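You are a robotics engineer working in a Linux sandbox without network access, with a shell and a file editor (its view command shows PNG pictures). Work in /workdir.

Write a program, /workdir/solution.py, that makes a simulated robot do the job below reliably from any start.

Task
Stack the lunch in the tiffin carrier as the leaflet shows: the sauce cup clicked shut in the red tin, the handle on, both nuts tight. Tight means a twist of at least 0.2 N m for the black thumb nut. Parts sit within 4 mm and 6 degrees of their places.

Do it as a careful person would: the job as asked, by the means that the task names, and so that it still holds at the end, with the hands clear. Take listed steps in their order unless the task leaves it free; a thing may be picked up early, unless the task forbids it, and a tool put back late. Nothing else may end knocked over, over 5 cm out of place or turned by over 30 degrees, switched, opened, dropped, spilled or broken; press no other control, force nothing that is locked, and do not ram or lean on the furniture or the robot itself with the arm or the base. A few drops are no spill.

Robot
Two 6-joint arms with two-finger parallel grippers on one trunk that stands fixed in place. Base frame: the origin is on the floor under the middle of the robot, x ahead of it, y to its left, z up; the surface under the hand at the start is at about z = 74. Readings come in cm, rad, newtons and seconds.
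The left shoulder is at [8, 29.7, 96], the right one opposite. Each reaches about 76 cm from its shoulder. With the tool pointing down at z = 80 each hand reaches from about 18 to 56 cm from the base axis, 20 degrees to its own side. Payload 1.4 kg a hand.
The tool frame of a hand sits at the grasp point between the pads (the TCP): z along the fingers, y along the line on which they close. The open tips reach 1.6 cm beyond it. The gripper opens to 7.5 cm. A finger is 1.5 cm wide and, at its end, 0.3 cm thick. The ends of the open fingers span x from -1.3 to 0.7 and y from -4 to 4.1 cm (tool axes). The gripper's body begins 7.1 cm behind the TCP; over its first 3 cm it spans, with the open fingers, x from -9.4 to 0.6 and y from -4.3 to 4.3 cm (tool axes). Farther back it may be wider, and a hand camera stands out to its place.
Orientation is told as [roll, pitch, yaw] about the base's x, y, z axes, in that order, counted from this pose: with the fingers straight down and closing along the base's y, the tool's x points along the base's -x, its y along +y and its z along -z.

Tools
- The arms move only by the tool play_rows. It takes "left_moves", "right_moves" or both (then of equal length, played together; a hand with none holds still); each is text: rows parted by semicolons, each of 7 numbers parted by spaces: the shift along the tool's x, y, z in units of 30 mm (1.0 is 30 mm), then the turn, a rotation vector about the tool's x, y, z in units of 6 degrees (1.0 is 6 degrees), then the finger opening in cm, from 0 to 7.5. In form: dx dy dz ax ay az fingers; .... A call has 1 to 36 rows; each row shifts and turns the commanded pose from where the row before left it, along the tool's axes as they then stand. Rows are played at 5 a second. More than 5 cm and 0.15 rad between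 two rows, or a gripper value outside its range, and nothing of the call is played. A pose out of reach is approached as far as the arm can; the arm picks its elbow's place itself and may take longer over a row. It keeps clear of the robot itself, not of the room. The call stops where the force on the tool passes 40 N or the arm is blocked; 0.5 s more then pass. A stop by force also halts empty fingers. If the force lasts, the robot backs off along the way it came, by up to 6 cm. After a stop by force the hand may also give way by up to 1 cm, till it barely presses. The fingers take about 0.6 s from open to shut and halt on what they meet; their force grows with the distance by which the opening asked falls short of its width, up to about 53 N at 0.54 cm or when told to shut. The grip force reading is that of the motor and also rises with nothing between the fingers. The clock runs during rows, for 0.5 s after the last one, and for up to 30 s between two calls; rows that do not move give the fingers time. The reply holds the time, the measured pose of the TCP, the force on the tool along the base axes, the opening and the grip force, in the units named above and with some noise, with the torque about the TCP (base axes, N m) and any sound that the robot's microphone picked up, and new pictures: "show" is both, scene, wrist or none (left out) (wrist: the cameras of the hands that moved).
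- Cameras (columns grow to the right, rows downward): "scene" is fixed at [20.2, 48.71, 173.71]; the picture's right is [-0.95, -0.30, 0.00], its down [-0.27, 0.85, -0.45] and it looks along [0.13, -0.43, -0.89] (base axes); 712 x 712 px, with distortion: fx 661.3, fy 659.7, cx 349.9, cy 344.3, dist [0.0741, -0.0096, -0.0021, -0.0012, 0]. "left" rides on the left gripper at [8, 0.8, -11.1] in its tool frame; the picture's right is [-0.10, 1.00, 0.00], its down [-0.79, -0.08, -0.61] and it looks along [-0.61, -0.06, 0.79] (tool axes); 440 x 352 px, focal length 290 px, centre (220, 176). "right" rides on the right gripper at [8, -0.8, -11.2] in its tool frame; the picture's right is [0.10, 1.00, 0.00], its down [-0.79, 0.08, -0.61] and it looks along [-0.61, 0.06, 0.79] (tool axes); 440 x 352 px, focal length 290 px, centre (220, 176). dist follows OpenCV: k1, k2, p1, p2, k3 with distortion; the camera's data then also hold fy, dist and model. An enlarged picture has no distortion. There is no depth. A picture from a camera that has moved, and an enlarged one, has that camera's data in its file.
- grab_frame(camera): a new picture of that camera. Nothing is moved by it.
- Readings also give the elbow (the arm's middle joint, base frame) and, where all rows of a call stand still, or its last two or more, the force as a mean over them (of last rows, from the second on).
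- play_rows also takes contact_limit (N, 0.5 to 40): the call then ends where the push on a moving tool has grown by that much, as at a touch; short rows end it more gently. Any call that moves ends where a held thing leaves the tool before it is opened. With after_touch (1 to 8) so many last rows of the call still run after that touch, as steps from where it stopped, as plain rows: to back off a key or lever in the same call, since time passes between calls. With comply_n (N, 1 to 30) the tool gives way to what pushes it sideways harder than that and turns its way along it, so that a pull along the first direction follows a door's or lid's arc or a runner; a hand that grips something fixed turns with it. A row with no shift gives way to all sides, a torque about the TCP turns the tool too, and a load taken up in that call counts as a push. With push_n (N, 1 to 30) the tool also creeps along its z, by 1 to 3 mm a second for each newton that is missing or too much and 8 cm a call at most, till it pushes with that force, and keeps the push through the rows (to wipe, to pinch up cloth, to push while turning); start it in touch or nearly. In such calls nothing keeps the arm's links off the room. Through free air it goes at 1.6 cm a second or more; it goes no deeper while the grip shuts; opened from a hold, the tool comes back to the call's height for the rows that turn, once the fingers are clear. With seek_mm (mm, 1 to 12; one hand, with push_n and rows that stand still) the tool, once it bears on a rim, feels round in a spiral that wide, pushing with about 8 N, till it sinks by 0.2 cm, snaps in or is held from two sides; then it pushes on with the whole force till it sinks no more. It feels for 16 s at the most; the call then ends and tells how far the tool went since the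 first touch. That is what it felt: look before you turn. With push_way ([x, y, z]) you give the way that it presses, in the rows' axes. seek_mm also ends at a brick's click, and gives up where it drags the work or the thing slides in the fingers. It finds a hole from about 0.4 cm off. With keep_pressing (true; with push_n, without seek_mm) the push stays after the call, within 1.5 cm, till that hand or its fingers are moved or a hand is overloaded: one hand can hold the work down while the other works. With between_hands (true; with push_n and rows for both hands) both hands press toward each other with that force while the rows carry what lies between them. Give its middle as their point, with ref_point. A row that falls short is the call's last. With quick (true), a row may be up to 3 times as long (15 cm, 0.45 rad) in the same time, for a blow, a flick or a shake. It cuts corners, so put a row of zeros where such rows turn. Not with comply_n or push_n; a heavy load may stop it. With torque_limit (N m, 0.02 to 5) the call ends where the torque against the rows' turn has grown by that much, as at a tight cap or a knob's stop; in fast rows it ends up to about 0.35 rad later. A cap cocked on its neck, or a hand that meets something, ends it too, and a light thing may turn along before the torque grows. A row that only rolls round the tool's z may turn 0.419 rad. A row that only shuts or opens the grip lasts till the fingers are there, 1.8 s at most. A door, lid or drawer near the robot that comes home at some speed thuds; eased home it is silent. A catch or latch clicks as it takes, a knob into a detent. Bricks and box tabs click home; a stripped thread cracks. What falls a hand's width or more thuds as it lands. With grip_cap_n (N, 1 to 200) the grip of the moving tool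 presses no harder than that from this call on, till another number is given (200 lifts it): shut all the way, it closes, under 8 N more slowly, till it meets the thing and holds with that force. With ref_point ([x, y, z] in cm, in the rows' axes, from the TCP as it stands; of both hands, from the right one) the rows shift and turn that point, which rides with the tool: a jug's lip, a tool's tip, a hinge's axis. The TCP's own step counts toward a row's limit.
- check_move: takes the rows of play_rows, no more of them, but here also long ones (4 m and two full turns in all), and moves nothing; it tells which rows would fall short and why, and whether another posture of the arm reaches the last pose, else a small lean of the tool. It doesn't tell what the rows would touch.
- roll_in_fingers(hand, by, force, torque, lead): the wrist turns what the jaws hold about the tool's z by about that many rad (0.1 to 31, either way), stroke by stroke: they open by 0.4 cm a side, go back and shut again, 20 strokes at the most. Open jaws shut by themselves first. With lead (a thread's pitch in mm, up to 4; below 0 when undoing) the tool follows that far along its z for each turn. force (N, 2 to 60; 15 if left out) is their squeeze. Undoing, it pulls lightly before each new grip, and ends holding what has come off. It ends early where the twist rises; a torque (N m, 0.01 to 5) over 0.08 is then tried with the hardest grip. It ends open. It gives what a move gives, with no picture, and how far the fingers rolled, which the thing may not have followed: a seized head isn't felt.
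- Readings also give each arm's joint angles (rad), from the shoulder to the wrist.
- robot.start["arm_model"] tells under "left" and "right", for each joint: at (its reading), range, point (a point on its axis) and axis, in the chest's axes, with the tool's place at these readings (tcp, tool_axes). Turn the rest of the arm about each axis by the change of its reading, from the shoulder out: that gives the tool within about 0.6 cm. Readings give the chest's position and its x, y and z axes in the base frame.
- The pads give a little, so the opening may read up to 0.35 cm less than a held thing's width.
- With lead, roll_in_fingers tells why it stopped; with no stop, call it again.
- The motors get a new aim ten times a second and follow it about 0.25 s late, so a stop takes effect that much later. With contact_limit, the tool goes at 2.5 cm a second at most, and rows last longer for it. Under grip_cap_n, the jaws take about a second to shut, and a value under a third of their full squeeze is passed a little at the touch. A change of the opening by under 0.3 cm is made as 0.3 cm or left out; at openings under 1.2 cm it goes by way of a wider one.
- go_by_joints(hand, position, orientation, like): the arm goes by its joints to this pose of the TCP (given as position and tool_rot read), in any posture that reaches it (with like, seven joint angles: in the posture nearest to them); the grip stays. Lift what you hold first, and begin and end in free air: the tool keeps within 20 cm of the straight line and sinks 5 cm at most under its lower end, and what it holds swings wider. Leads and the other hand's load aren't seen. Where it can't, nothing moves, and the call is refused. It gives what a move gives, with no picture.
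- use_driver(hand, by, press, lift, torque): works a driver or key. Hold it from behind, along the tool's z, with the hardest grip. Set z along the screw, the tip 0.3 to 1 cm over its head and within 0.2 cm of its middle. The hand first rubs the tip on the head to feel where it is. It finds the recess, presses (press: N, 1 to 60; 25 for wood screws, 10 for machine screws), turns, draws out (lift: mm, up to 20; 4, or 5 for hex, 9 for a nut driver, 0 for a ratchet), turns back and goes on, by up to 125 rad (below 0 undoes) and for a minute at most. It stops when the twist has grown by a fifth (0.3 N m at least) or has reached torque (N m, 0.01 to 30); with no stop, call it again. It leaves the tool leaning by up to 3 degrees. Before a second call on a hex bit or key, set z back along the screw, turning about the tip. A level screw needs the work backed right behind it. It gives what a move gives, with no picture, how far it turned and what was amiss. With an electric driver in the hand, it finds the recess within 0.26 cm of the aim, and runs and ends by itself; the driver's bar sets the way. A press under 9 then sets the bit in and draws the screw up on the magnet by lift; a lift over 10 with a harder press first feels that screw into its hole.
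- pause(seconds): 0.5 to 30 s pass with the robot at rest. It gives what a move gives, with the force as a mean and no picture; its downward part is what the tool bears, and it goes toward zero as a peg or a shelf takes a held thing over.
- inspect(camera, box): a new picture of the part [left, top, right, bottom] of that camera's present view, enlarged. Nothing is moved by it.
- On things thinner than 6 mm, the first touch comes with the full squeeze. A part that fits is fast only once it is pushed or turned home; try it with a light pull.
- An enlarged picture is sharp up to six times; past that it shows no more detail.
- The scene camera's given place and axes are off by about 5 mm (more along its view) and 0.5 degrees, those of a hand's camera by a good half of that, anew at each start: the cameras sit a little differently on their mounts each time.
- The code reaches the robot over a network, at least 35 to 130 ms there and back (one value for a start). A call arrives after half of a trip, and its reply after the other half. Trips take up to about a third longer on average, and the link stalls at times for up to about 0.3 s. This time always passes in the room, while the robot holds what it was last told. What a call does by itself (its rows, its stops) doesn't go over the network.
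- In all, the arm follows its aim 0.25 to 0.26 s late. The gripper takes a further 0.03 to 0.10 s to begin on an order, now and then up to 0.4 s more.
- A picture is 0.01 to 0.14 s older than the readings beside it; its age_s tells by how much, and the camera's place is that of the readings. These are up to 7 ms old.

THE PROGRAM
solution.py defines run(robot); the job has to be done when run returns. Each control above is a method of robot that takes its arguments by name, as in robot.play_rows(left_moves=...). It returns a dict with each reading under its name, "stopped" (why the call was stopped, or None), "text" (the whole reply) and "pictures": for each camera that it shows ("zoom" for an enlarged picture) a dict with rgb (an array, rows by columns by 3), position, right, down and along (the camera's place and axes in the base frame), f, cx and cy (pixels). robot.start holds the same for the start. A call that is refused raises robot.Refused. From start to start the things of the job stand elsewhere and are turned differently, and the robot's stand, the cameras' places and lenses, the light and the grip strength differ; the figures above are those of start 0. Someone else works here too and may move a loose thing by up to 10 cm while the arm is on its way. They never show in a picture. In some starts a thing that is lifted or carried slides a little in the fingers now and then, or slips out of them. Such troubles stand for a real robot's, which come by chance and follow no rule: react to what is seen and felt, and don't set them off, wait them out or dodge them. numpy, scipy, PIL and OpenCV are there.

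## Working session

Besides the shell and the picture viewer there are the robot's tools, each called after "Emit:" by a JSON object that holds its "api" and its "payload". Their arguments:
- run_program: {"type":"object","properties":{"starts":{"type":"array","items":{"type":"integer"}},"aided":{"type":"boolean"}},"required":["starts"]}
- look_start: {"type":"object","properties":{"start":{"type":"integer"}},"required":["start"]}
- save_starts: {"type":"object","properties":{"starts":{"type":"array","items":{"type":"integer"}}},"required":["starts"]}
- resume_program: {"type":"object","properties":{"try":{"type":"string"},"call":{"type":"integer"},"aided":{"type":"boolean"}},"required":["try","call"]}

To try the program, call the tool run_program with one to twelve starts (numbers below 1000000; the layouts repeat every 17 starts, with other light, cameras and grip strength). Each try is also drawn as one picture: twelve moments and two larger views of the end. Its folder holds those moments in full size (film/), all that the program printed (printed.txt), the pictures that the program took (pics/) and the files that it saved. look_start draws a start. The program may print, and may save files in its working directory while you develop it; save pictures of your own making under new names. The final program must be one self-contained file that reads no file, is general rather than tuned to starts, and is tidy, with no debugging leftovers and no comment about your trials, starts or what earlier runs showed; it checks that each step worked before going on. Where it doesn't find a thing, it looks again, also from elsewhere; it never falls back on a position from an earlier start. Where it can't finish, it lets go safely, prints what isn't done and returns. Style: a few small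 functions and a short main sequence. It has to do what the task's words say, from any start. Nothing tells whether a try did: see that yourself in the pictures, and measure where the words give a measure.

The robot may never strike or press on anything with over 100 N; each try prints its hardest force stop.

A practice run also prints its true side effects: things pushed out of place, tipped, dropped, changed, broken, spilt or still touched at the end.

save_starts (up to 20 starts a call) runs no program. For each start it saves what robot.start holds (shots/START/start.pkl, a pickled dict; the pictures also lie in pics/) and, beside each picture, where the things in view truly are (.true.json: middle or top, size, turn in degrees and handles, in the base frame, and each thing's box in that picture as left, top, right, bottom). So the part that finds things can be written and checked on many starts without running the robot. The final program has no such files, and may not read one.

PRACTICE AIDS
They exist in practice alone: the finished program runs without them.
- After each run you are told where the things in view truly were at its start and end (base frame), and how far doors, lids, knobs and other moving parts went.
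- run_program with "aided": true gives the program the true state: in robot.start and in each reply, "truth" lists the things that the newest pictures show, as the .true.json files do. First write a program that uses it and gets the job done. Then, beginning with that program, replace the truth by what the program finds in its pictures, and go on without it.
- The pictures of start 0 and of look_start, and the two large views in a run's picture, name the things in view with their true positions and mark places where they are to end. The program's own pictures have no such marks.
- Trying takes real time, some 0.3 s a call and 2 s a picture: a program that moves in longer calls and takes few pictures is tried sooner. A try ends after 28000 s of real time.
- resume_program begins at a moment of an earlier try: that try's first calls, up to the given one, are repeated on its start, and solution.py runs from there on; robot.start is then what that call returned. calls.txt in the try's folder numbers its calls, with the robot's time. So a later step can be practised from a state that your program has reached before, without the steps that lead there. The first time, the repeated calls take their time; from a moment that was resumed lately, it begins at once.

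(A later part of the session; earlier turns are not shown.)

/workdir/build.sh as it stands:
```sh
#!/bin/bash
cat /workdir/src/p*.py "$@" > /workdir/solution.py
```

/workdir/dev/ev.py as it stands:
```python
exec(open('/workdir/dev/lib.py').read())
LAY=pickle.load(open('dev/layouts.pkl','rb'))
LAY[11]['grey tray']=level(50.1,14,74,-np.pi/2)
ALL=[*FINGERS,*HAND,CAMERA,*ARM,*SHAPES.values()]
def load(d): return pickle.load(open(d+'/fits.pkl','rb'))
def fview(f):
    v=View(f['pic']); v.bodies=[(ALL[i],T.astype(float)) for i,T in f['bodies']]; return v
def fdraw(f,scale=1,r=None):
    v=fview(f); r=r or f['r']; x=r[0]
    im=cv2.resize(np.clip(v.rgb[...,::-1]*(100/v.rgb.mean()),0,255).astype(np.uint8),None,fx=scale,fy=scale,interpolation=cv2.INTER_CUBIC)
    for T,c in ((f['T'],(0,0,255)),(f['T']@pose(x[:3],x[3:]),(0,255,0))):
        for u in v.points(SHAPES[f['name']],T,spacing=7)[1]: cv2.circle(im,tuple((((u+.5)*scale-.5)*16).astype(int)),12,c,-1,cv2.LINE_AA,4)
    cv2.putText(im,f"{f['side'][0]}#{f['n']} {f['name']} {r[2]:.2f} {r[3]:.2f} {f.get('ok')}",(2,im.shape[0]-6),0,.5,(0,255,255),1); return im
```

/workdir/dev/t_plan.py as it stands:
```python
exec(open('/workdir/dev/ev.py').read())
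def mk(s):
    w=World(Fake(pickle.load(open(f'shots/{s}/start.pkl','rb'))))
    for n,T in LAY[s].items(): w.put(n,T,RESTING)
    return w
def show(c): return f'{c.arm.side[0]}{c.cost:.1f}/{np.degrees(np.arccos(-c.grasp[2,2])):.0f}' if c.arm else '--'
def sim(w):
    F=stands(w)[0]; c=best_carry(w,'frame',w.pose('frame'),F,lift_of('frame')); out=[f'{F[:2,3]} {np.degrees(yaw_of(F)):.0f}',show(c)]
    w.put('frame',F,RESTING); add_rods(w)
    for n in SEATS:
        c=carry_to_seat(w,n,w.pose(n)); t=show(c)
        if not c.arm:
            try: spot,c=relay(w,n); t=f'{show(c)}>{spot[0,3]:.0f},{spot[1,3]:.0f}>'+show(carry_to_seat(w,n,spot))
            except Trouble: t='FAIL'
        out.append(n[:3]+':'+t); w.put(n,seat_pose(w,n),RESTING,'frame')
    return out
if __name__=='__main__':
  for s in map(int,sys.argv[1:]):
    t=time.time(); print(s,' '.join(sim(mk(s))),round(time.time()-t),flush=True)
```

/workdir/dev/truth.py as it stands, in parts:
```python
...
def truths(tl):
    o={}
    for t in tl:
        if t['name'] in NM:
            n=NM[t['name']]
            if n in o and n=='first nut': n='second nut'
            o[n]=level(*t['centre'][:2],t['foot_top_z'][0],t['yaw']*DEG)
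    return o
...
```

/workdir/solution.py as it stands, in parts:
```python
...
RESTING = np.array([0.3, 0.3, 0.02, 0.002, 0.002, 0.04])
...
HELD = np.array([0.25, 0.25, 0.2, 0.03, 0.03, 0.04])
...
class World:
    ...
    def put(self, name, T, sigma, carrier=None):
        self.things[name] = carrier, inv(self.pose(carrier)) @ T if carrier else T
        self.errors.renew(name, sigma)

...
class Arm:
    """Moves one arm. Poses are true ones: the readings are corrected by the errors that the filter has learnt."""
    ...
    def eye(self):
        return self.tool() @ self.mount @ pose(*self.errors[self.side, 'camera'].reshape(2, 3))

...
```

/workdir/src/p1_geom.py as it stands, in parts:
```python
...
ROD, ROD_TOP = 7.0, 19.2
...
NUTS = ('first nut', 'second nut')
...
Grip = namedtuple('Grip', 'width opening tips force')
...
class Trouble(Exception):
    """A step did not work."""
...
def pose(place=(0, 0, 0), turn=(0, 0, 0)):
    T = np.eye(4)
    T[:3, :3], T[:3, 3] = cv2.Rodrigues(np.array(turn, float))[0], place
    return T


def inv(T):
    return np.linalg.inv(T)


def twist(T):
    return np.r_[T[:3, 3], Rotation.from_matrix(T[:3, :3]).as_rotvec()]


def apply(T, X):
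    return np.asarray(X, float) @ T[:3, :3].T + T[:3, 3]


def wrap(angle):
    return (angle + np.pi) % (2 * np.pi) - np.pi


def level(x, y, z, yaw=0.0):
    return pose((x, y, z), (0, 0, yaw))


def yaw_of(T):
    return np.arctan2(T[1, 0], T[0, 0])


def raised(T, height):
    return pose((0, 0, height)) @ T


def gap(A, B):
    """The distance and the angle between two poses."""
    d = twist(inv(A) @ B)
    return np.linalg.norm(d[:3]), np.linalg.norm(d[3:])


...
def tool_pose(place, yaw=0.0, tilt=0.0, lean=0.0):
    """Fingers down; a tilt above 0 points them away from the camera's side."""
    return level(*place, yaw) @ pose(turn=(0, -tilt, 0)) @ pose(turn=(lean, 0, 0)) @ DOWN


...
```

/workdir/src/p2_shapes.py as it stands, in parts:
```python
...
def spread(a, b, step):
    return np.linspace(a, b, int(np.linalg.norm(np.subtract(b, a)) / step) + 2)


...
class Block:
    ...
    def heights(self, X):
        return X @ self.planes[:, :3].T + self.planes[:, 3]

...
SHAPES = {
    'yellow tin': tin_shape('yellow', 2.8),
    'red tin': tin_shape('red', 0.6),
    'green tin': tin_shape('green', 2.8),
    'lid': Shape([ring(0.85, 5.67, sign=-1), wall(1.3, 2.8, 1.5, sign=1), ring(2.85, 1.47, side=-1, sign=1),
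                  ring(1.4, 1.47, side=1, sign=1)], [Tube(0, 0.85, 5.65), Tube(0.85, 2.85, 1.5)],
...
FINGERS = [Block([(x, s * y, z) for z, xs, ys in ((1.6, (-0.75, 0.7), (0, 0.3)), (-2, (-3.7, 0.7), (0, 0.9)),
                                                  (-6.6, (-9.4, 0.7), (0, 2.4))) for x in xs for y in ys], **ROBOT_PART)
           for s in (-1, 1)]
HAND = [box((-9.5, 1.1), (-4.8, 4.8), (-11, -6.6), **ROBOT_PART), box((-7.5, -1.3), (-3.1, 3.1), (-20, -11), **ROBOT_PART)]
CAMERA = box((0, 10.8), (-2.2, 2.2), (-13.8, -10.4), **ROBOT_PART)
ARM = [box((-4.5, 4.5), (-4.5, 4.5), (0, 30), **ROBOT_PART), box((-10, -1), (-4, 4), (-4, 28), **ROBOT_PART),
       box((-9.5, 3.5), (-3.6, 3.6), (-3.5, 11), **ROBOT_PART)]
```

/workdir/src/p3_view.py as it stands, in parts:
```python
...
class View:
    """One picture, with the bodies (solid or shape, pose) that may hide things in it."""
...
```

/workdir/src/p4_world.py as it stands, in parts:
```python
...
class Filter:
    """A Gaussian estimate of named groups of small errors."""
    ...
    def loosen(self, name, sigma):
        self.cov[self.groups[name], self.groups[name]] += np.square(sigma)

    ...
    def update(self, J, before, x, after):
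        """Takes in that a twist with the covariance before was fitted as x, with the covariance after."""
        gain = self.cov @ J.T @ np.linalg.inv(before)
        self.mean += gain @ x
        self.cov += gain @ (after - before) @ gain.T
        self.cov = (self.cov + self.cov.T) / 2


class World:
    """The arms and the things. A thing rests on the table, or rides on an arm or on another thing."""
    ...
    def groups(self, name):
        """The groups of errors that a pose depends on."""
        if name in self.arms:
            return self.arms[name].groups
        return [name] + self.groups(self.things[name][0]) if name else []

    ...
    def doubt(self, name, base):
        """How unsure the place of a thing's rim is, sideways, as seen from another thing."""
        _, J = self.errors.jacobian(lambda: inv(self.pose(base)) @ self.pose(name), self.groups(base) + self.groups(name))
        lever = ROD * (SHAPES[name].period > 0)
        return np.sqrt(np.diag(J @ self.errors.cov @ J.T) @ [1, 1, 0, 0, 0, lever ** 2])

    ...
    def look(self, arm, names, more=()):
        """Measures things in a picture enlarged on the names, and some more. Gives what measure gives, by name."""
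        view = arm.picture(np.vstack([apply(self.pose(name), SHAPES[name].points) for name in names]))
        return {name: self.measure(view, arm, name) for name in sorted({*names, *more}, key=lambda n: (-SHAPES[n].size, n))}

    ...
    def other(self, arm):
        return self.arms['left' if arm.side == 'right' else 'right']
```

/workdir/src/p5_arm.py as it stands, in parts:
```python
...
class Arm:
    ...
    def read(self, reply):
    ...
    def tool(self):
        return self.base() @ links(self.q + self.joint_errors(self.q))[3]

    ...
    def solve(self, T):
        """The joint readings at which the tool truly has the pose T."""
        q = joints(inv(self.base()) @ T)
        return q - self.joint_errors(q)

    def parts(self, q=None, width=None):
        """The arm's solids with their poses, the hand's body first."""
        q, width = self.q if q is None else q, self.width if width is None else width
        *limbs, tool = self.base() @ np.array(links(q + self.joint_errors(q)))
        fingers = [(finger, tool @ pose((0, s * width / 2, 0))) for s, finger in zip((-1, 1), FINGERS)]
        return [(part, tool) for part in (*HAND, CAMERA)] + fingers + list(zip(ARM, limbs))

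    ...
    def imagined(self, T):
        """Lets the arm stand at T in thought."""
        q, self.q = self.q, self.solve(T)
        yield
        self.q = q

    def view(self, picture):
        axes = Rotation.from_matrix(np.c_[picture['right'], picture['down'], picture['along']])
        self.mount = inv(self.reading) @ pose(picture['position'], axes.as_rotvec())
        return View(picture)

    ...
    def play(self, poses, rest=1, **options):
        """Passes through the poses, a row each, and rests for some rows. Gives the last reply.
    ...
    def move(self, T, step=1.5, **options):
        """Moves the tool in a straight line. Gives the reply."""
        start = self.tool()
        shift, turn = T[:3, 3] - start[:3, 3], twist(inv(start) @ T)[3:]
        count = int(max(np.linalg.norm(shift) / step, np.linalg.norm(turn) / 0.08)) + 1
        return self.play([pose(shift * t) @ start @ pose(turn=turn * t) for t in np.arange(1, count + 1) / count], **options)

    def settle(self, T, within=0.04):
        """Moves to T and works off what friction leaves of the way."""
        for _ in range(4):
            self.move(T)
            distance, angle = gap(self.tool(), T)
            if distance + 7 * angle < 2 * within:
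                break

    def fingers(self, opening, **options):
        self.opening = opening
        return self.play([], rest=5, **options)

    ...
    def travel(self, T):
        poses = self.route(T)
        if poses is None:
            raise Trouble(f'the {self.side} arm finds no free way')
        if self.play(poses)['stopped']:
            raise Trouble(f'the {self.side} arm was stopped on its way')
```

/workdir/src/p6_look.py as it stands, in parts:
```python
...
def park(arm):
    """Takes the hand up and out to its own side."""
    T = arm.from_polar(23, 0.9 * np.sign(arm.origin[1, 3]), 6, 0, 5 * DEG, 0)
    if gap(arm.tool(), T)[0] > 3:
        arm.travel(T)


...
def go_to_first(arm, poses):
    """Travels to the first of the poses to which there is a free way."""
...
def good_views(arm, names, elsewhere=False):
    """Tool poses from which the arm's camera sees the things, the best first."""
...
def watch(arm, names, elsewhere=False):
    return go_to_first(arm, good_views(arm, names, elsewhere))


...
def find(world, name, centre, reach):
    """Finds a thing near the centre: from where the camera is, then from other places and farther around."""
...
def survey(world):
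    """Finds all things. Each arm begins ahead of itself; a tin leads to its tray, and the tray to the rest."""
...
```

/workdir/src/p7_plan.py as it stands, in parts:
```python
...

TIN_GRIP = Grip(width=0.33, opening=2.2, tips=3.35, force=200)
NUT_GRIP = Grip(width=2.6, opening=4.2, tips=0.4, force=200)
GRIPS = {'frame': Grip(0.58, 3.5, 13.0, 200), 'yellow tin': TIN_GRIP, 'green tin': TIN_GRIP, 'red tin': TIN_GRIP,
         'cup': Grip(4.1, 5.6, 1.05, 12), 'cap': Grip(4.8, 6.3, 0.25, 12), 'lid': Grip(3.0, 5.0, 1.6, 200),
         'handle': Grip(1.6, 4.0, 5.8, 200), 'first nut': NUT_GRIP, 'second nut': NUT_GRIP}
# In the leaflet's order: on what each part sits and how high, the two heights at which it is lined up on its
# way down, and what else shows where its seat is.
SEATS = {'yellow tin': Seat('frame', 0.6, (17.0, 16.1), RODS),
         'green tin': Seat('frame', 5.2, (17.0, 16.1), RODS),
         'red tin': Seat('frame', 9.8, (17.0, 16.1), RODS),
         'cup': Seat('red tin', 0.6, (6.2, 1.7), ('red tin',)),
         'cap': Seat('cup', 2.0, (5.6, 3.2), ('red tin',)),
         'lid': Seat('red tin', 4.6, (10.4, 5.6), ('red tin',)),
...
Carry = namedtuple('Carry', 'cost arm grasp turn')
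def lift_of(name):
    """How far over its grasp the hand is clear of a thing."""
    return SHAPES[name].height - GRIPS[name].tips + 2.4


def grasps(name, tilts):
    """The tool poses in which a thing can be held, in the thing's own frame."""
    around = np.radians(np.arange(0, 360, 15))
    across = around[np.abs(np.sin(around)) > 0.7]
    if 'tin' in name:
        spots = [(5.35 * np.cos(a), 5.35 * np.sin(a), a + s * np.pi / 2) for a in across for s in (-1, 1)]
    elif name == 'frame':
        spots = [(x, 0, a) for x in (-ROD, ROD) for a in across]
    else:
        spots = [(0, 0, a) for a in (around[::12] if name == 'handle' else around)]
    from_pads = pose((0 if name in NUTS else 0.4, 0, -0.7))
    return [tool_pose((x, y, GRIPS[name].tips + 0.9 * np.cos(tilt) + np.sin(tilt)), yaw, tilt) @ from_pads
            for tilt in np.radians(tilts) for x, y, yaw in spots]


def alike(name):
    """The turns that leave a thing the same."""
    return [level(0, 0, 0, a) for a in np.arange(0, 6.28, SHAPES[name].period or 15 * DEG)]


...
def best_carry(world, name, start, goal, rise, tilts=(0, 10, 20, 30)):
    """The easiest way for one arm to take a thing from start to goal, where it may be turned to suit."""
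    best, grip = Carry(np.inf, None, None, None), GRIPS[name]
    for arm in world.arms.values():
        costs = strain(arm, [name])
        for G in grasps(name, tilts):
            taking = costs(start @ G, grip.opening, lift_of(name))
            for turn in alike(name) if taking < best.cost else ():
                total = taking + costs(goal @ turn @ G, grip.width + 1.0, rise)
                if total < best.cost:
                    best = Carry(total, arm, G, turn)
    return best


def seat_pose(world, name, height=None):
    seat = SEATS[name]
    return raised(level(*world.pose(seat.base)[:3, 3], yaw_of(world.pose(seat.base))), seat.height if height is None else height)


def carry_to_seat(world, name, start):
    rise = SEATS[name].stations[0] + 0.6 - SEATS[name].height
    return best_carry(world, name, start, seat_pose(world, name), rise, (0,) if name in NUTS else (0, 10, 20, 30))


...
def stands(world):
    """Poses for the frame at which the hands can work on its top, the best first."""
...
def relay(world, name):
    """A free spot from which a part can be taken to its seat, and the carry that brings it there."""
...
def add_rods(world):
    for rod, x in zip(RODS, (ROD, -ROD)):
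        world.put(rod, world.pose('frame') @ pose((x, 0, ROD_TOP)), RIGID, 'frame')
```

```bash
cd /workdir; cat > src/p8_skills.py <<'E'


# ---------------------------------------------------------------- handling

TOUCH = 12


def holds(arm, name):
    return GRIPS[name].width * 0.8 - 0.12 < arm.width < GRIPS[name].width + 0.35


def take(arm, name, G):
    """Grips a thing with the tool at G on it."""
    world, grip, planned = arm.world, GRIPS[name], arm.world.pose(name)
    park(world.other(arm))
    arm.fingers(grip.opening)
    arm.travel(raised(planned @ G, lift_of(name)))
    for height in (lift_of(name), 1.5):
        arm.settle(raised(world.pose(name) @ G, height), 0.15)
        world.errors.loosen(name, RESTING / 2)
        seen = world.look(arm, [name])[name]
        if seen is False or gap(world.pose(name), planned)[0] > 1.5:
            raise Trouble(f'the {name} is not where it was')
    if arm.move(world.pose(name) @ G, 0.5, contact_limit=TOUCH)['stopped']:
        raise Trouble(f'the fingers met something at the {name}')
    arm.settle(world.pose(name) @ G, 0.06)
    arm.fingers(0, grip_cap_n=grip.force)
    if not holds(arm, name):
        raise Trouble(f'the fingers missed the {name}')
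    world.put(name, world.pose(name), HELD, arm.side)


def lift(arm, name, height):
    arm.move(raised(arm.tool(), height), 0.8)
    if not holds(arm, name) or arm.world.look(arm, [name])[name] is False:
        raise Trouble(f'the {name} has slipped')


def tool_for(arm, name, T):
    """The tool pose that gives the held thing the pose T."""
    return T @ inv(arm.world.pose(name)) @ arm.tool()


def lower(arm, name, goal, heights):
    """Lowers the held thing through goal(height) for each of the heights. Tells whether nothing stopped it."""
    for height in heights:
        T = tool_for(arm, name, goal(height))
        if arm.move(T, 0.4, contact_limit=TOUCH)['stopped'] or arm.tool()[2, 3] > T[2, 3] + 0.3:
            return False
    return True


def let_go(arm, name, T, rise, carrier=None):
    """Opens the fingers on a thing that now rests at T, and rises from it."""
    arm.fingers(GRIPS[name].width + 1.0)
    arm.world.put(name, T, RESTING, carrier)
    arm.move(raised(arm.tool(), rise), 1.0)


def move_frame(world):
    """Draws the frame by one rod to where the hands reach its top."""
    start = world.pose('frame')
    for goal in stands(world):
        carry = best_carry(world, 'frame', start, goal, lift_of('frame'))
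        if carry.arm:
            break
    else:
        raise Trouble('the frame is out of reach')
    arm, goal = carry.arm, goal @ carry.turn
    take(arm, 'frame', carry.grasp)
    shift, turn = goal[:3, 3] - start[:3, 3], wrap(yaw_of(goal) - yaw_of(start))
    way = [pose(shift * t) @ start @ level(0, 0, 0, turn * t) @ carry.grasp
           for t in np.linspace(0, 1, 2 + int(np.linalg.norm(shift) + 14 * abs(turn)))]
    arm.move(raised(way[0], 1.2), 0.5)
    arm.play([raised(T, 1.2) for T in way])
    arm.move(way[-1], 0.4)
    let_go(arm, 'frame', goal, lift_of('frame'))
    world.errors.loosen('frame', 2 * RESTING)
    watch(arm, ['frame'])
    if not world.look(arm, ['frame'])['frame']:
        find(world, 'frame', goal[:3, 3], 10)
    add_rods(world)


def set_down(arm, name, spot):
    """Puts the held thing down on a free spot."""
    arm.travel(tool_for(arm, name, raised(spot, 3)))
    arm.world.errors.loosen(name, HELD)
    arm.world.look(arm, [name])
    lower(arm, name, lambda height: raised(spot, height), (1.0, 0.4, 0.0))
    let_go(arm, name, spot, lift_of(name))


def fetch(world, name):
    """Takes up a part so that it can be seated, if need be by way of a spot that both arms reach."""
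    carry = carry_to_seat(world, name, world.pose(name))
    if not carry.arm:
        spot, carry = relay(world, name)
        take(carry.arm, name, carry.grasp)
        lift(carry.arm, name, 4)
        set_down(carry.arm, name, spot @ carry.turn)
        carry = carry_to_seat(world, name, world.pose(name))
    if not carry.arm:
        raise Trouble(f'the {name} is out of reach')
    take(carry.arm, name, carry.grasp)
    lift(carry.arm, name, 4)
    return carry


def stack(world):
    """The frame and what is on it."""
    return [name for name in world.things if 'frame' in world.groups(name)]


def post_watcher(arm, name, goal, elsewhere=False):
    """Brings the other arm's camera to where it will see the held part come down, and measures the stack from there."""
    world, seat, watcher = arm.world, SEATS[name], arm.world.other(arm)
    way = [tool_for(arm, name, goal(height)) for height in spread(seat.stations[0], seat.height, 4)]
    with arm.imagined(way[0]):
        views = good_views(watcher, [name, *seat.marks], elsewhere)
    arm.planned = [part for T in way for part in arm.parts(arm.solve(T))]
    try:
        go_to_first(watcher, views)
    finally:
        arm.planned = []
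    world.errors.loosen('frame', RESTING / 2)
    if not any(world.look(watcher, stack(world)).values()):
        raise Trouble('the frame is not where it was')
    world.look(watcher, seat.marks, stack(world))


def observe(arm, name):
    """Measures the held part and its seat with both cameras. Tells whether both were seen."""
    world, marks = arm.world, SEATS[name].marks
    seen = [world.look(eye, [name, *marks], stack(world)) for eye in (world.other(arm), arm)]
    return any(s[name] for s in seen) and any(s[mark] for s in seen for mark in marks)


def miss(world, name, T):
    """How far a part's two ends are from those of the pose T: sideways, and in height."""
    ends = np.array([(x, 0, 3) for x in (-1, 1)]) * (min(SHAPES[name].radius, ROD), 0, SHAPES[name].period > 0)
    off = apply(world.pose(name), ends) - apply(T, ends)
    return np.linalg.norm(off[:, :2], axis=1).max(), np.abs(off[:, 2]).max()


def line_up(arm, name, goal, height):
    """Steers the held part to goal(height) by what both cameras see."""
    world = arm.world
    for attempt in range(10):
        arm.settle(tool_for(arm, name, goal(height)))
        sure = observe(arm, name) and world.doubt(name, SEATS[name].base) < 0.08
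        aside, above = miss(world, name, goal(height))
        if sure and aside < 0.05 + 0.005 * attempt and above < 0.15:
            return
        if not sure and attempt % 2:
            world.errors.loosen(name, HELD)
            post_watcher(arm, name, goal, elsewhere=True)
    raise Trouble(f'the {name} could not be lined up')


def bring(carry, name):
    """Carries the held part over its seat and lines it up there. Gives its pose for each height."""
    arm, world, seat = carry.arm, carry.arm.world, SEATS[name]
    goal = lambda height: seat_pose(world, name, height) @ carry.turn
    post_watcher(arm, name, goal)
    arm.travel(tool_for(arm, name, goal(seat.stations[0] + 0.6)))
    world.errors.loosen(name, HELD)
    for height in seat.stations:
        line_up(arm, name, goal, height)
    return goal
E
export OMP_NUM_THREADS=1; (python3 dev/t_plan.py 0 1 2 3 4 5 6 7 8 > /tmp/o1 2>&1 &  python3 dev/t_plan.py 9 10 11 12 13 14 15 16 > /tmp/o2 2>&1; wait); cat /tmp/o1 /tmp/o2
```

```text
0 [33. -4.] -60 r1.0/20 yel:l1.5/10 gre:l1.3/10 red:r0.8/0 cup:l2.1/20 cap:l1.9/10 lid:r1.0/10 han:r2.1/30>35,20>l1.2/20 fir:l2.6/0>28,13>r2.3/0 sec:l3.4/30>28,13>l2.0/0 16
1 [34.  0.] -90 r1.4/30 yel:l1.4/10 gre:l1.3/10 red:r0.9/10 cup:l2.0/10 cap:l1.9/10 lid:r1.2/20 han:r1.4/20 fir:l2.1/20>47,0>r2.4/0 sec:l1.8/0 9
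2 [ 33. -12.] -30 r0.9/20 yel:r1.4/10 gre:l1.6/30 red:r0.9/10 cup:l1.8/20 cap:l2.1/20 lid:r1.1/10 han:r1.5/20 fir:l1.5/10>35,7>r1.8/0 sec:l4.4/0 9
3 [ 33. -15.] -15 r0.9/10 yel:r1.2/10 gre:r1.2/0 red:r0.8/10 cup:r1.8/20 cap:l2.3/20 lid:r1.0/10 han:r1.2/20 fir:l1.5/10>27,0>r1.7/0 sec:l1.5/10>27,0>r1.5/0 15
4 [ 33. -10.] -45 r0.8/10 yel:r1.7/0 gre:l1.4/20 red:r0.9/10 cup:l1.9/20 cap:l2.1/20 lid:r1.0/10 han:r0.8/10>33,11>l1.5/30 fir:l1.5/0>28,9>r1.7/0 sec:l2.2/0 12
5 [ 37. -18.] -60 r0.9/10 yel:r1.7/10 gre:r1.6/30 red:r0.9/10 cup:r1.9/20 cap:l2.8/30 lid:r1.2/20 han:FAIL fir:l1.5/10>35,0>r1.7/0 sec:l1.7/20>35,0>r1.6/0 15
6 [38.  0.] -90 r1.0/20 yel:l1.5/10 gre:l1.4/10 red:r1.1/10 cup:l1.8/10 cap:l1.9/10 lid:r1.2/20 han:r1.6/30 fir:l2.2/20>35,-13>r2.4/0 sec:l2.0/0 16
7 [33.  1.] 75 r0.9/20 yel:r1.7/30 gre:l1.1/0 red:r0.9/10 cup:l1.9/20 cap:l1.9/10 lid:r1.2/10 han:r1.2/20 fir:l1.6/0 sec:l3.6/30>25,16>r2.5/0 10
8 [34. -4.] -60 r0.9/20 yel:l1.4/10 gre:l1.3/10 red:r0.9/0 cup:l1.8/20 cap:l2.0/10 lid:r1.1/10 han:FAIL fir:l1.5/10>34,10>r1.9/0 sec:l1.7/20>34,10>l1.9/0 14
9 [ 38. -12.] -60 r1.0/20 yel:l1.8/30 gre:l1.5/30 red:r1.0/0 cup:l2.3/20 cap:l2.3/20 lid:r1.3/20 han:FAIL fir:l2.1/10>39,1>r2.4/0 sec:l2.2/10>39,1>r2.4/0 13
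10 [33.  1.] 75 l1.2/20 yel:r1.7/30 gre:l1.2/0 red:r0.9/10 cup:l1.8/10 cap:l1.8/10 lid:r1.2/20 han:r1.2/20 fir:l1.7/0 sec:l4.0/0 6
11 [ 38. -17.] -60 r0.9/20 yel:r1.6/10 gre:l0.8/0>46,10>r1.6/30 red:r0.9/0 cup:l2.8/30 cap:l2.8/30 lid:r1.3/20 han:FAIL fir:l3.3/20>42,-4>r2.3/0 sec:l2.2/20>42,-4>r2.3/0 16
12 [35.  0.] -90 r0.9/20 yel:l1.4/10 gre:l1.3/10 red:r1.0/10 cup:l1.8/10 cap:l1.9/10 lid:r1.2/20 han:r1.5/20 fir:l2.1/20>32,-13>r2.3/0 sec:l3.9/0 9
13 [ 33. -10.] -45 r0.9/20 yel:r1.5/10 gre:l1.4/20 red:r0.9/10 cup:l2.0/20 cap:l2.1/20 lid:r1.0/10 han:r1.0/20>38,11>l1.5/30 fir:l1.5/10>32,4>r1.7/0 sec:l2.2/0 10
14 [ 37. -11.] -60 r1.3/30 yel:l1.7/30 gre:l1.5/30 red:r1.0/0 cup:l1.9/20 cap:l2.1/20 lid:r1.2/10 han:FAIL fir:l2.0/10>34,2>r2.3/0 sec:l2.2/20>39,3>r2.4/0 13
15 [33. -4.] -60 r0.8/10 yel:l1.6/10 gre:l1.3/10 red:r0.9/0 cup:l2.0/20 cap:l2.0/10 lid:r1.0/10 han:r2.3/20>31,19>l1.2/20 fir:l2.0/10>20,0>r2.3/0 sec:l2.1/0 12
16 [34.  0.] -90 r0.9/20 yel:l1.4/10 gre:l1.2/10 red:r0.9/0 cup:l1.7/10 cap:l1.9/10 lid:r1.2/20 han:r1.4/20 fir:l2.1/20>47,0>r2.4/0 sec:l1.7/0 9
```

```bash
cd /workdir; cat > dev/sub.py <<'E'
def sub(f,a,b,n=1):
    f='/workdir/src/'+[x for x in __import__('os').listdir('/workdir/src') if x.startswith(f)][0]
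    s=open(f).read(); assert a in s,(f,a); open(f,'w').write(s.replace(a,b,n))
def between(f,a,b,new):
    f='/workdir/src/'+[x for x in __import__('os').listdir('/workdir/src') if x.startswith(f)][0]
    s=open(f).read(); i=s.index(a); j=s.index(b,i+1) if b else len(s); open(f,'w').write(s[:i]+new+s[j:])
E
python3 - <<'E'
exec(open('/workdir/dev/sub.py').read())
between('p7','TIN_GRIP =','# In the leaf','''TIN_GRIP = Grip(width=0.33, opening=1.8, tips=3.35, force=200)
NUT_GRIP = Grip(width=2.6, opening=3.9, tips=0.4, force=200)
GRIPS = {'frame': Grip(0.58, 3.0, 13.0, 200), 'yellow tin': TIN_GRIP, 'green tin': TIN_GRIP, 'red tin': TIN_GRIP,
         'cup': Grip(4.1, 5.2, 1.05, 12), 'cap': Grip(4.8, 5.9, 0.25, 12), 'lid': Grip(3.0, 4.6, 1.6, 200),
         'handle': Grip(1.6, 5.0, 6.1, 200), 'first nut': NUT_GRIP, 'second nut': NUT_GRIP}
''')
between('p7',"    from_pads = pose(","def alike",'''    from_pads = pose((0 if name in NUTS else 0.4, 0, -0.7))
    upright = [tool_pose((x, y, GRIPS[name].tips + 0.9 * np.cos(tilt) + np.sin(tilt)), yaw, tilt) @ from_pads
               for tilt in np.radians(tilts) for x, y, yaw in spots]
    leans = np.radians((0, -15, 15, -30, 30) if name == 'handle' else [0])
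    return [pose((0, 0, 7.4), (lean, 0, 0)) @ pose((0, 0, -7.4)) @ G for lean in leans for G in upright]


''')
sub('p7',"costs(goal @ turn @ G, grip.width + 1.0, rise)","costs(goal @ turn @ G, grip.opening, rise)")
sub('p8',"arm.fingers(GRIPS[name].width + 1.0)","arm.fingers(GRIPS[name].opening)")
E
cat > src/p9_job.py <<'E'


# ---------------------------------------------------------------- the steps of the job

def seat_part(world, name):
    """Takes a part, lines it up over its seat and lets it down there."""
    carry, seat = fetch(world, name), SEATS[name]
    arm, goal, height = carry.arm, bring(carry, name), seat.stations[1]
    if seat.base == 'frame':
        entered = lower(arm, name, goal, height - np.array([0.5, 1.1, 1.9]))
        height -= 1.9
        world.errors.loosen(name, HELD / 2)
        world.errors.loosen('frame', RESTING / 3)
        if not entered or not observe(arm, name) or max(miss(world, name, goal(height))) > 0.35:
            raise Trouble(f'the {name} missed a rod')
        lower(arm, name, goal, spread(height, seat.height + 1.0, 4)[1:])
    lower(arm, name, goal, seat.height + np.array([0.6, 0.3, 0.0]))
    let_go(arm, name, goal(seat.height), seat.stations[0] - seat.height, 'frame')
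    return arm
E
cat > dev/dbg.py <<'E'


import pickle, time, base64, zlib, traceback
FITS = []; _state = dict(n=0, call=0); _logf = []
def log(*a): _logf.append(f"{_state['call']:4d} " + ' '.join(str(x) for x in a))
np.set_printoptions(precision=2, suppress=True, linewidth=200)
_view0 = Arm.view
def _view(self, picture):
    v = _view0(self, picture); v.picture = picture; _state['n'] += 1; v.n = _state['n']; v.side = self.side; return v
Arm.view = _view
_fit0 = View.fit
def _fit(self, shape, T, S):
    r = _fit0(self, shape, T, S); self.last = r
    if r[3] > 0.2: FITS.append(dict(n=self.n, call=_state['call'], side=self.side, pic=self.picture, name=self.name, T=T, S=S, r=r, bodies=self.tags, world=self.eye @ T @ pose(r[0][:3], r[0][3:]), mode=_state.get('mode')))
    return r
View.fit = _fit
_ALL = [*FINGERS, *HAND, CAMERA, *ARM, *SHAPES.values()]
_aim0 = World.aim
def _aim(self, view, arm, name):
    _aim0(self, view, arm, name); view.name = name; view.eye = arm.eye()
    view.tags = [([i for i, b in enumerate(_ALL) if b is body][0], T.astype(np.float32)) for body, T in view.bodies]
World.aim = _aim
_meas0 = World.measure
def _meas(self, view, arm, name):
    _state['mode'] = 'measure'; r = _meas0(self, view, arm, name); _state['mode'] = 'search'
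    if r is not None: FITS[-1]['ok'] = r; log(f'    see {arm.side[0]}#{view.n} {name} {r} hits {view.last[2]:.2f} share {view.last[3]:.2f} x {view.last[0][:3]} {np.degrees(view.last[0][3:]).round(1)}')
    return r
World.measure = _meas
_move0 = Arm.move
def _move(self, T, *a, **k):
    s = self.tool(); r = _move0(self, T, *a, **k); e = self.tool()
    log(f'   move {self.side[0]} by {T[:3,3]-s[:3,3]} err {e[:3,3]-T[:3,3]} {np.degrees(twist(inv(T)@e)[3:]).round(1)} F {r[self.side+"_wrist_force"]} w {self.width}'); return r
Arm.move = _move
def _fmt(a):
    if isinstance(a, (str, int, bool)) or a is None: return str(a)
    if isinstance(a, (float, np.floating)): return f'{a:.3f}'
    if isinstance(a, np.bool_): return str(a)
    if isinstance(a, Arm): return a.side
    if isinstance(a, Carry): return f'Carry({a.cost:.1f} {a.arm and a.arm.side} tilt {np.degrees(np.arccos(-a.grasp[2,2])) if a.arm else 0:.0f})'
    if isinstance(a, np.ndarray) and a.shape == (4, 4): return f'{a[:3,3]}/{np.degrees(yaw_of(a)):.0f}'
    if isinstance(a, np.ndarray): return str(a)
    if isinstance(a, (tuple, list)) and len(a) < 5: return '(' + ','.join(map(_fmt, a)) + ')'
    return '.'
def _trace(name, before=False):
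    f = globals().get(name)
    if not f: return
    def g(*a, **k):
        args = ' '.join(x for x in map(_fmt, a) if x != '.')
        if before: log(f'> {name} {args}')
        try: r = f(*a, **k)
        except Trouble as e:
            if not getattr(e, 'told', 0): log(f'TROUBLE in {name}: {e}'); e.told = 1; _state.get('world') and checkpoint(_state['world'], 'trouble%d' % _state['call'])
            raise
        if not before: log(f'  {name} {args} -> {_fmt(r)}')
        return r
    globals()[name] = g
for _n in 'take lift let_go move_frame set_down fetch post_watcher line_up find seat_part press_cap screw_on recover check_seated'.split(): _trace(_n, True)
for _n in 'lower miss observe carry_to_seat relay watch'.split(): _trace(_n)
_doubt0 = World.doubt
def _doubt(self, a, b):
    r = _doubt0(self, a, b); log(f'  doubt {r:.3f}'); return r
World.doubt = _doubt
def dump():
    open('log.txt', 'w').write('\n'.join(_logf) + '\n'); pickle.dump(FITS, open('fits.pkl', 'wb'))
def checkpoint(w, tag):
    arms = {s: {k: v for k, v in a.__dict__.items() if k not in ('world', 'robot', 'errors', 'lens')} for s, a in w.arms.items()}
    lens = {s: dict(f=a.lens.f, cx=a.lens.centre[0] + .5, cy=a.lens.centre[1] + .5) for s, a in w.arms.items()}
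    extra = {k: v for k, v in w.__dict__.items() if k not in ('robot', 'errors', 'arms')}
    pickle.dump(dict(call=_state['call'], errors=w.errors.__dict__, arms=arms, lens=lens, extra=extra), open(f'cp_{tag}.pkl', 'wb')); log('CHECKPOINT', tag)
def restore(robot, d):
    w = World.__new__(World); w.robot = robot; w.errors = Filter(); w.errors.__dict__.update(d['errors']); w.__dict__.update(d['extra']); w.arms = {}
    for s, x in d['arms'].items():
        a = w.arms[s] = Arm.__new__(Arm); a.__dict__.update(x); a.world, a.robot, a.errors = w, robot, w.errors
        a.lens = View(dict(rgb=np.ones((352, 440, 3), np.uint8), **d['lens'][s]))
    _state['call'] = d['call']; _state['world'] = w
    return w
class Spy:
    def __init__(s, robot): s.robot = robot; s.start = robot.start; s.Refused = robot.Refused
    def __getattr__(s, k):
        f = getattr(s.robot, k)
        def g(**a):
            r = f(**a); _state['call'] += 1
            snd = r.get('sound') or [l for l in r['text'].split('\n') if 'sound' in l.lower() or 'heard' in l.lower()]
            if r.get('stopped') or snd: log('  !!', k, r.get('stopped'), snd)
            if k in ('roll_in_fingers',) or 'push_n' in a or 'torque_limit' in a: log('  TEXT', {x: y for x, y in a.items() if 'moves' not in x}, r['text'].replace('\n', ' | '))
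            s.last = r
            return r
        return g
def tell(spy, *names):
    r = spy.grab_frame(camera='scene')
    log('TRUTH', [(t['name'], t['centre'], t['foot_top_z'], t['yaw'], t.get('tilt')) for t in r.get('truth') or [] if any(n in t['name'] for n in names)])
def guarded(f):
    t = time.process_time()
    try: f()
    except Trouble as e: print('TROUBLE', e)
    except Exception: print(traceback.format_exc()[-700:])
    finally:
        dump(); print('cpu', round(time.process_time() - t), 'calls', _state['call'])
E
cat > dev/exp9.py <<'E'
def run(robot):
    spy=Spy(robot); w=World(spy); _state['world']=w
    def go():
        survey(w); move_frame(w); tell(spy,'frame'); log('frame est',_fmt(w.pose('frame')))
        for n in list(SEATS)[:7]:
            checkpoint(w,n.split()[0])
            arm=seat_part(w,n); w.errors.loosen('frame',RESTING)
            log(w.look(arm,[n],stack(w)), w.look(w.other(arm),stack(w)), 'rel',_fmt(inv(w.pose('frame'))@w.pose(n))); tell(spy,'frame',n.replace(' tin','').replace('cap','cup'))
            if n=='cap':
                checkpoint(w,'press'); G=inv(w.pose('cap'))@arm.tool(); arm.fingers(0,grip_cap_n=200)
                tips=apply(arm.tool(),(0,0,1.6)); T=pose(w.pose('cap')[:3,3]+(0,0,2.2)-tips)@arm.tool(); arm.settle(raised(T,3),.1); arm.settle(T,.1)
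                arm.move(raised(T,-2.2),.2,contact_limit=10); way=(inv(arm.tool())[:3,:3]@(0,0,-1)).round(3).tolist()
                for F in (15,30): arm.play([],rest=15,push_n=F,push_way=way); log('tips',apply(inv(w.pose('red tin'))@arm.tool(),(0,0,1.6)))
                arm.move(raised(T,6)); tell(spy,'cup')
        checkpoint(w,'nuts')
    guarded(go)
E
export OMP_NUM_THREADS=1; (python3 dev/t_plan.py 0 4 5 8 > /tmp/o1 2>&1 &  python3 dev/t_plan.py 9 11 14 15  > /tmp/o2 2>&1; wait); cat /tmp/o1 /tmp/o2; ./build.sh dev/dbg.py dev/exp9.py
```

```text
0 [33. -4.] -60 r1.0/20 yel:l1.5/10 gre:l1.3/10 red:r0.8/0 cup:l2.0/20 cap:l1.9/10 lid:r1.1/10 han:r1.0/15 fir:l3.5/10>28,13>r2.3/0 sec:l3.6/30>28,13>l1.8/0 17
4 [ 33. -10.] -45 r0.8/10 yel:r1.6/10 gre:l1.4/20 red:r0.9/10 cup:l1.9/20 cap:l2.1/20 lid:r1.0/10 han:r1.0/15 fir:l1.5/0>28,9>r1.7/0 sec:l2.2/0 12
5 [ 37. -18.] -60 r0.9/10 yel:r1.6/10 gre:r1.6/30 red:r0.9/10 cup:r1.9/20 cap:l2.9/30 lid:r1.2/20 han:r1.0/15 fir:l1.5/10>35,0>r1.7/0 sec:l1.7/20>35,0>r1.6/0 15
8 [34. -4.] -60 r0.9/20 yel:l1.4/10 gre:l1.3/10 red:r0.9/0 cup:l1.8/20 cap:l1.9/10 lid:r1.1/10 han:r1.0/15 fir:l1.6/0>34,10>r1.8/0 sec:l1.7/20>34,10>l1.7/0 14
9 [ 38. -12.] -60 r1.0/20 yel:l1.8/30 gre:l1.5/30 red:r1.0/0 cup:l2.3/20 cap:l2.4/20 lid:r1.3/20 han:r1.1/18 fir:l2.1/10>39,1>r2.4/0 sec:l2.2/20>39,1>r2.4/0 14
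11 [ 38. -17.] -60 r0.9/20 yel:r1.6/10 gre:l0.8/0>46,10>r1.6/30 red:r0.9/0 cup:l2.9/30 cap:l2.8/30 lid:r1.3/20 han:r1.1/18 fir:l3.6/20>39,3>r2.2/0 sec:l2.2/20>39,3>r2.2/0 18
14 [ 37. -11.] -60 r1.3/30 yel:l1.7/30 gre:l1.5/30 red:r1.0/0 cup:l1.9/20 cap:l2.1/20 lid:r1.2/20 han:r1.1/18 fir:l2.0/10>34,2>r2.3/0 sec:l2.2/20>39,3>r2.4/0 14
15 [33. -4.] -60 r0.8/10 yel:l1.6/10 gre:l1.3/10 red:r0.9/0 cup:l2.0/20 cap:l2.0/10 lid:r1.0/10 han:r0.9/15 fir:l2.0/10>20,0>r2.3/0 sec:l2.4/0 12
```

Emit:
{"api": "run_program", "payload": {"starts": [17,32,26,28,23,19], "aided": true}}

```text
start 17: the program ran to its end; ended at 899 s after 650 calls; force stops 0; side effects: tiffin handle is still touched; picture: runs/011_start17/film.png
truly, at the start (base frame, cm): tiffin frame middle [44.3, -5.1, 83.6], turned -159.0 degrees; yellow rice tin middle [32.2, 19.7, 76.9], turned -93.0 degrees; green adobo tin middle [46.2, 19.0, 76.9], turned -93.0 degrees; red sauce tin middle [29.9, -41.8, 76.9], turned -88.0 degrees; sauce cup middle [30.0, 35.5, 75.8], turned 30.0 degrees; tiffin lid middle [45.0, -44.1, 75.9], turned -34.0 degrees; carrying handle middle [36.3, -27.5, 78.5], turned 2.0 degrees; sauce cup lid middle [38.8, 32.9, 74.9], turned 87.0 degrees; black thumb nut middle [44.3, 36.0, 75.2], turned 97.0 degrees; black thumb nut middle [52.2, 29.7, 75.2], turned -87.0 degrees; brown tray middle [36.8, -37.5, 75.0], turned -88.0 degrees; grey tray middle [39.4, 23.4, 74.7], turned -93.0 degrees
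truly, at the end (base frame, cm): tiffin frame middle [34.2, -3.6, 83.6], turned -63.0 degrees; yellow rice tin middle [34.3, -3.6, 77.1], turned -63.0 degrees; green adobo tin middle [34.3, -3.6, 81.7], turned -63.0 degrees; red sauce tin middle [34.2, -3.7, 86.3], turned 117.0 degrees; sauce cup middle [34.3, -3.8, 85.9], turned -123.0 degrees; tiffin lid middle [34.1, -3.8, 89.7], turned 37.0 degrees; carrying handle middle [34.0, -3.5, 98.6], turned -62.0 degrees; sauce cup lid middle [34.3, -3.8, 87.1], turned -6.0 degrees; black thumb nut middle [44.3, 36.0, 75.2], turned 97.0 degrees; black thumb nut middle [52.2, 29.7, 75.2], turned -87.0 degrees; grey tray middle [39.4, 23.4, 74.7], turned -93.0 degrees; leaflet middle [70.6, -10.1, 87.3], turned -99.0 degrees; brown tray middle [36.8, -37.5, 75.0], turned -88.0 degrees
TROUBLE the handle could not be lined up
cpu 138 calls 650

start 32: the program ran to its end; ended at 267 s after 162 calls; force stops 0; side effects: tiffin rice is still touched; picture: runs/011_start32/film.png
truly, at the start (base frame, cm): tiffin frame middle [29.2, -8.0, 83.6], turned 115.0 degrees; yellow rice tin middle [28.5, 19.8, 76.9], turned -94.0 degrees; green adobo tin middle [41.7, 19.8, 76.9], turned -87.0 degrees; red sauce tin middle [25.3, -42.2, 76.9], turned -90.0 degrees; sauce cup middle [25.8, 33.2, 75.8], turned 102.0 degrees; tiffin lid middle [40.6, -37.8, 75.9], turned -110.0 degrees; carrying handle middle [32.4, -28.2, 78.5], turned 0.0 degrees; sauce cup lid middle [33.1, 32.9, 74.9], turned 93.0 degrees; black thumb nut middle [38.9, 33.1, 75.2], turned 93.0 degrees; grey tray middle [34.6, 23.4, 74.7], turned -87.0 degrees; brown tray middle [32.3, -38.2, 75.0], turned -90.0 degrees; leaflet middle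 [67.2, 2.3, 87.3], turned -85.0 degrees
truly, at the end (base frame, cm): tiffin frame middle [32.7, -4.7, 83.6], turned 120.0 degrees; yellow rice tin middle [32.7, -4.8, 90.8], turned -60.0 degrees; green adobo tin middle [41.7, 19.8, 76.9], turned -87.0 degrees; red sauce tin middle [25.3, -42.2, 76.9], turned -90.0 degrees; sauce cup middle [25.8, 33.2, 75.8], turned 102.0 degrees; tiffin lid middle [40.6, -37.8, 75.9], turned -110.0 degrees; carrying handle middle [32.4, -28.2, 78.5], turned 0.0 degrees; sauce cup lid middle [33.1, 32.9, 74.9], turned 93.0 degrees; black thumb nut middle [38.9, 33.1, 75.2], turned 93.0 degrees; black thumb nut middle [47.0, 34.5, 75.2], turned -69.0 degrees; grey tray middle [34.6, 23.4, 74.7], turned -87.0 degrees; brown tray middle [32.3, -38.2, 75.0], turned -90.0 degrees; leaflet middle [67.2, 2.3, 87.3], turned -85.0 degrees
TROUBLE the yellow tin missed a rod
cpu 55 calls 162

start 26: the program ran to its end; ended at 123 s after 72 calls; force stops 0; side effects: tiffin rice is still touched; picture: runs/011_start26/film.png
truly, at the start (base frame, cm): tiffin frame middle [53.0, -6.7, 83.6], turned 6.0 degrees; yellow rice tin middle [39.4, 18.5, 76.9], turned -91.0 degrees; green adobo tin middle [53.4, 18.3, 76.9], turned -91.0 degrees; red sauce tin middle [44.1, -43.7, 76.9], turned -84.0 degrees; sauce cup middle [38.3, 33.1, 75.8], turned -81.0 degrees; tiffin lid middle [58.9, -46.1, 75.9], turned 172.0 degrees; sauce cup lid middle [45.6, 31.9, 74.9], turned 89.0 degrees; black thumb nut middle [51.8, 34.2, 75.2], turned 40.0 degrees; black thumb nut middle [57.0, 33.3, 75.2], turned 50.0 degrees; brown tray middle [50.6, -39.0, 75.0], turned -84.0 degrees; grey tray middle [46.4, 22.4, 74.7],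 turned -91.0 degrees
truly, at the end (base frame, cm): tiffin frame middle [38.3, -14.5, 83.6], turned -58.0 degrees; yellow rice tin middle [38.8, 17.6, 79.8], turned -94.0 degrees; green adobo tin middle [53.4, 18.3, 76.9], turned -91.0 degrees; red sauce tin middle [44.1, -43.7, 76.9], turned -84.0 degrees; sauce cup middle [38.3, 33.1, 75.8], turned -81.0 degrees; tiffin lid middle [58.9, -46.1, 75.9], turned 172.0 degrees; carrying handle middle [49.5, -29.1, 78.5], turned 6.0 degrees; sauce cup lid middle [45.6, 31.9, 74.9], turned 89.0 degrees; black thumb nut middle [51.8, 34.2, 75.2], turned 40.0 degrees; black thumb nut middle [57.0, 33.3, 75.2], turned 50.0 degrees; grey tray middle [46.4, 22.4, 74.7], turned -91.0 degrees
TROUBLE the frame is not where it was
cpu 29 calls 72

start 28: the program ran to its end; ended at 102 s after 67 calls; force stops 0; side effects: tiffin rice is still touched; picture: runs/011_start28/film.png
truly, at the start (base frame, cm): tiffin frame middle [45.3, -14.9, 83.6], turned -60.0 degrees; yellow rice tin middle [43.0, 10.1, 76.9], turned -90.0 degrees; green adobo tin middle [57.0, 10.0, 76.9], turned -90.0 degrees; red sauce tin middle [39.0, -52.9, 76.9], turned 157.0 degrees; sauce cup middle [41.1, 23.6, 75.8], turned 90.0 degrees; tiffin lid middle [54.7, -54.5, 75.9], turned 76.0 degrees; carrying handle middle [51.4, -38.3, 78.5], turned -14.0 degrees; sauce cup lid middle [49.1, 23.5, 74.9], turned 90.0 degrees; black thumb nut middle [57.3, 26.8, 75.2], turned 174.0 degrees; black thumb nut middle [60.0, 22.5, 75.2], turned 122.0 degrees; brown tray middle [49.0, -48.0, 75.0], turned -104.0 degrees
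truly, at the end (base frame, cm): tiffin frame middle [38.2, -14.0, 83.6], turned -59.0 degrees; yellow rice tin middle [42.6, 9.6, 80.0], turned -91.0 degrees; green adobo tin middle [57.0, 10.0, 76.9], turned -90.0 degrees; red sauce tin middle [39.0, -52.9, 76.9], turned 157.0 degrees; sauce cup middle [41.1, 23.6, 75.8], turned 90.0 degrees; tiffin lid middle [54.7, -54.5, 75.9], turned 76.0 degrees; carrying handle middle [51.4, -38.3, 78.5], turned -14.0 degrees; sauce cup lid middle [49.1, 23.5, 74.9], turned 90.0 degrees; black thumb nut middle [57.3, 26.8, 75.2], turned 174.0 degrees; black thumb nut middle [60.0, 22.5, 75.2], turned 122.0 degrees; grey tray middle [50.1, 14.0, 74.7], turned -90.0 degrees
TROUBLE the frame is not where it was
cpu 25 calls 67

start 23: the program ran to its end; ended at 226 s after 166 calls; force stops 0; side effects: tiffin rice is still touched; picture: runs/011_start23/film.png
truly, at the start (base frame, cm): tiffin frame middle [48.9, -1.0, 83.6], turned 66.0 degrees; yellow rice tin middle [40.0, 23.5, 76.9], turned -90.0 degrees; green adobo tin middle [54.0, 23.6, 76.9], turned -90.0 degrees; red sauce tin middle [41.8, -37.6, 76.9], turned -94.0 degrees; sauce cup middle [38.0, 37.0, 75.8], turned 90.0 degrees; tiffin lid middle [55.7, -39.5, 75.9], turned 86.0 degrees; carrying handle middle [49.7, -24.1, 78.5], turned -4.0 degrees; sauce cup lid middle [46.0, 37.0, 74.9], turned 90.0 degrees; black thumb nut middle [51.8, 37.1, 75.2], turned 90.0 degrees; black thumb nut middle [57.3, 37.1, 75.2], turned 90.0 degrees; brown tray middle [49.0, -34.1, 75.0], turned -94.0 degrees; grey tray middle [47.0, 27.5, 74.7], turned -90.0 degrees
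truly, at the end (base frame, cm): tiffin frame middle [37.5, 0.1, 83.6], turned 90.0 degrees; yellow rice tin middle [37.5, -0.2, 93.5], turned -90.0 degrees; green adobo tin middle [54.0, 23.6, 76.9], turned -90.0 degrees; red sauce tin middle [41.8, -37.6, 76.9], turned -94.0 degrees; sauce cup middle [38.0, 37.0, 75.8], turned 90.0 degrees; tiffin lid middle [55.7, -39.5, 75.9], turned 86.0 degrees; carrying handle middle [49.7, -24.1, 78.5], turned -4.0 degrees; sauce cup lid middle [46.0, 37.0, 74.9], turned 90.0 degrees; black thumb nut middle [51.8, 37.1, 75.2], turned 90.0 degrees; black thumb nut middle [57.3, 37.1, 75.2], turned 90.0 degrees; grey tray middle [47.0, 27.5, 74.7], turned -90.0 degrees
TROUBLE the yellow tin could not be lined up
cpu 46 calls 166

start 19: the program ran to its end; ended at 126 s after 73 calls; force stops 0; side effects: tiffin rice is still touched; picture: runs/011_start19/film.png
truly, at the start (base frame, cm): tiffin frame middle [47.7, -17.1, 83.6], turned 77.0 degrees; yellow rice tin middle [39.0, 9.2, 76.9], turned -83.0 degrees; green adobo tin middle [52.9, 10.9, 76.9], turned -83.0 degrees; red sauce tin middle [38.0, -51.9, 76.9], turned -87.0 degrees; sauce cup middle [35.3, 22.3, 75.8], turned 97.0 degrees; tiffin lid middle [52.4, -50.6, 75.9], turned 103.0 degrees; carrying handle middle [42.2, -37.6, 78.5], turned 13.0 degrees; sauce cup lid middle [43.3, 23.3, 74.9], turned 97.0 degrees; black thumb nut middle [49.0, 24.0, 75.2], turned 97.0 degrees; black thumb nut middle [55.3, 25.3, 75.2], turned 124.0 degrees; grey tray middle [45.4, 14.0, 74.7], turned -83.0 degrees; brown tray middle [44.5, -47.3, 75.0], turned -77.0 degrees
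truly, at the end (base frame, cm): tiffin frame middle [33.0, -12.4, 83.6], turned 150.0 degrees; yellow rice tin middle [38.5, 8.5, 80.5], turned -86.0 degrees; green adobo tin middle [52.9, 10.9, 76.9], turned -83.0 degrees; red sauce tin middle [38.0, -51.9, 76.9], turned -87.0 degrees; sauce cup middle [35.3, 22.3, 75.8], turned 97.0 degrees; tiffin lid middle [52.4, -50.6, 75.9], turned 103.0 degrees; carrying handle middle [42.2, -37.6, 78.5], turned 13.0 degrees; sauce cup lid middle [43.3, 23.3, 74.9], turned 97.0 degrees; black thumb nut middle [49.0, 24.0, 75.2], turned 97.0 degrees; black thumb nut middle [55.3, 25.3, 75.2], turned 124.0 degrees; grey tray middle [45.4, 14.0, 74.7], turned -83.0 degrees; leaflet middle [74.8, -8.4, 87.3], turned -92.0 degrees
TROUBLE the frame is not where it was
cpu 28 calls 73
```

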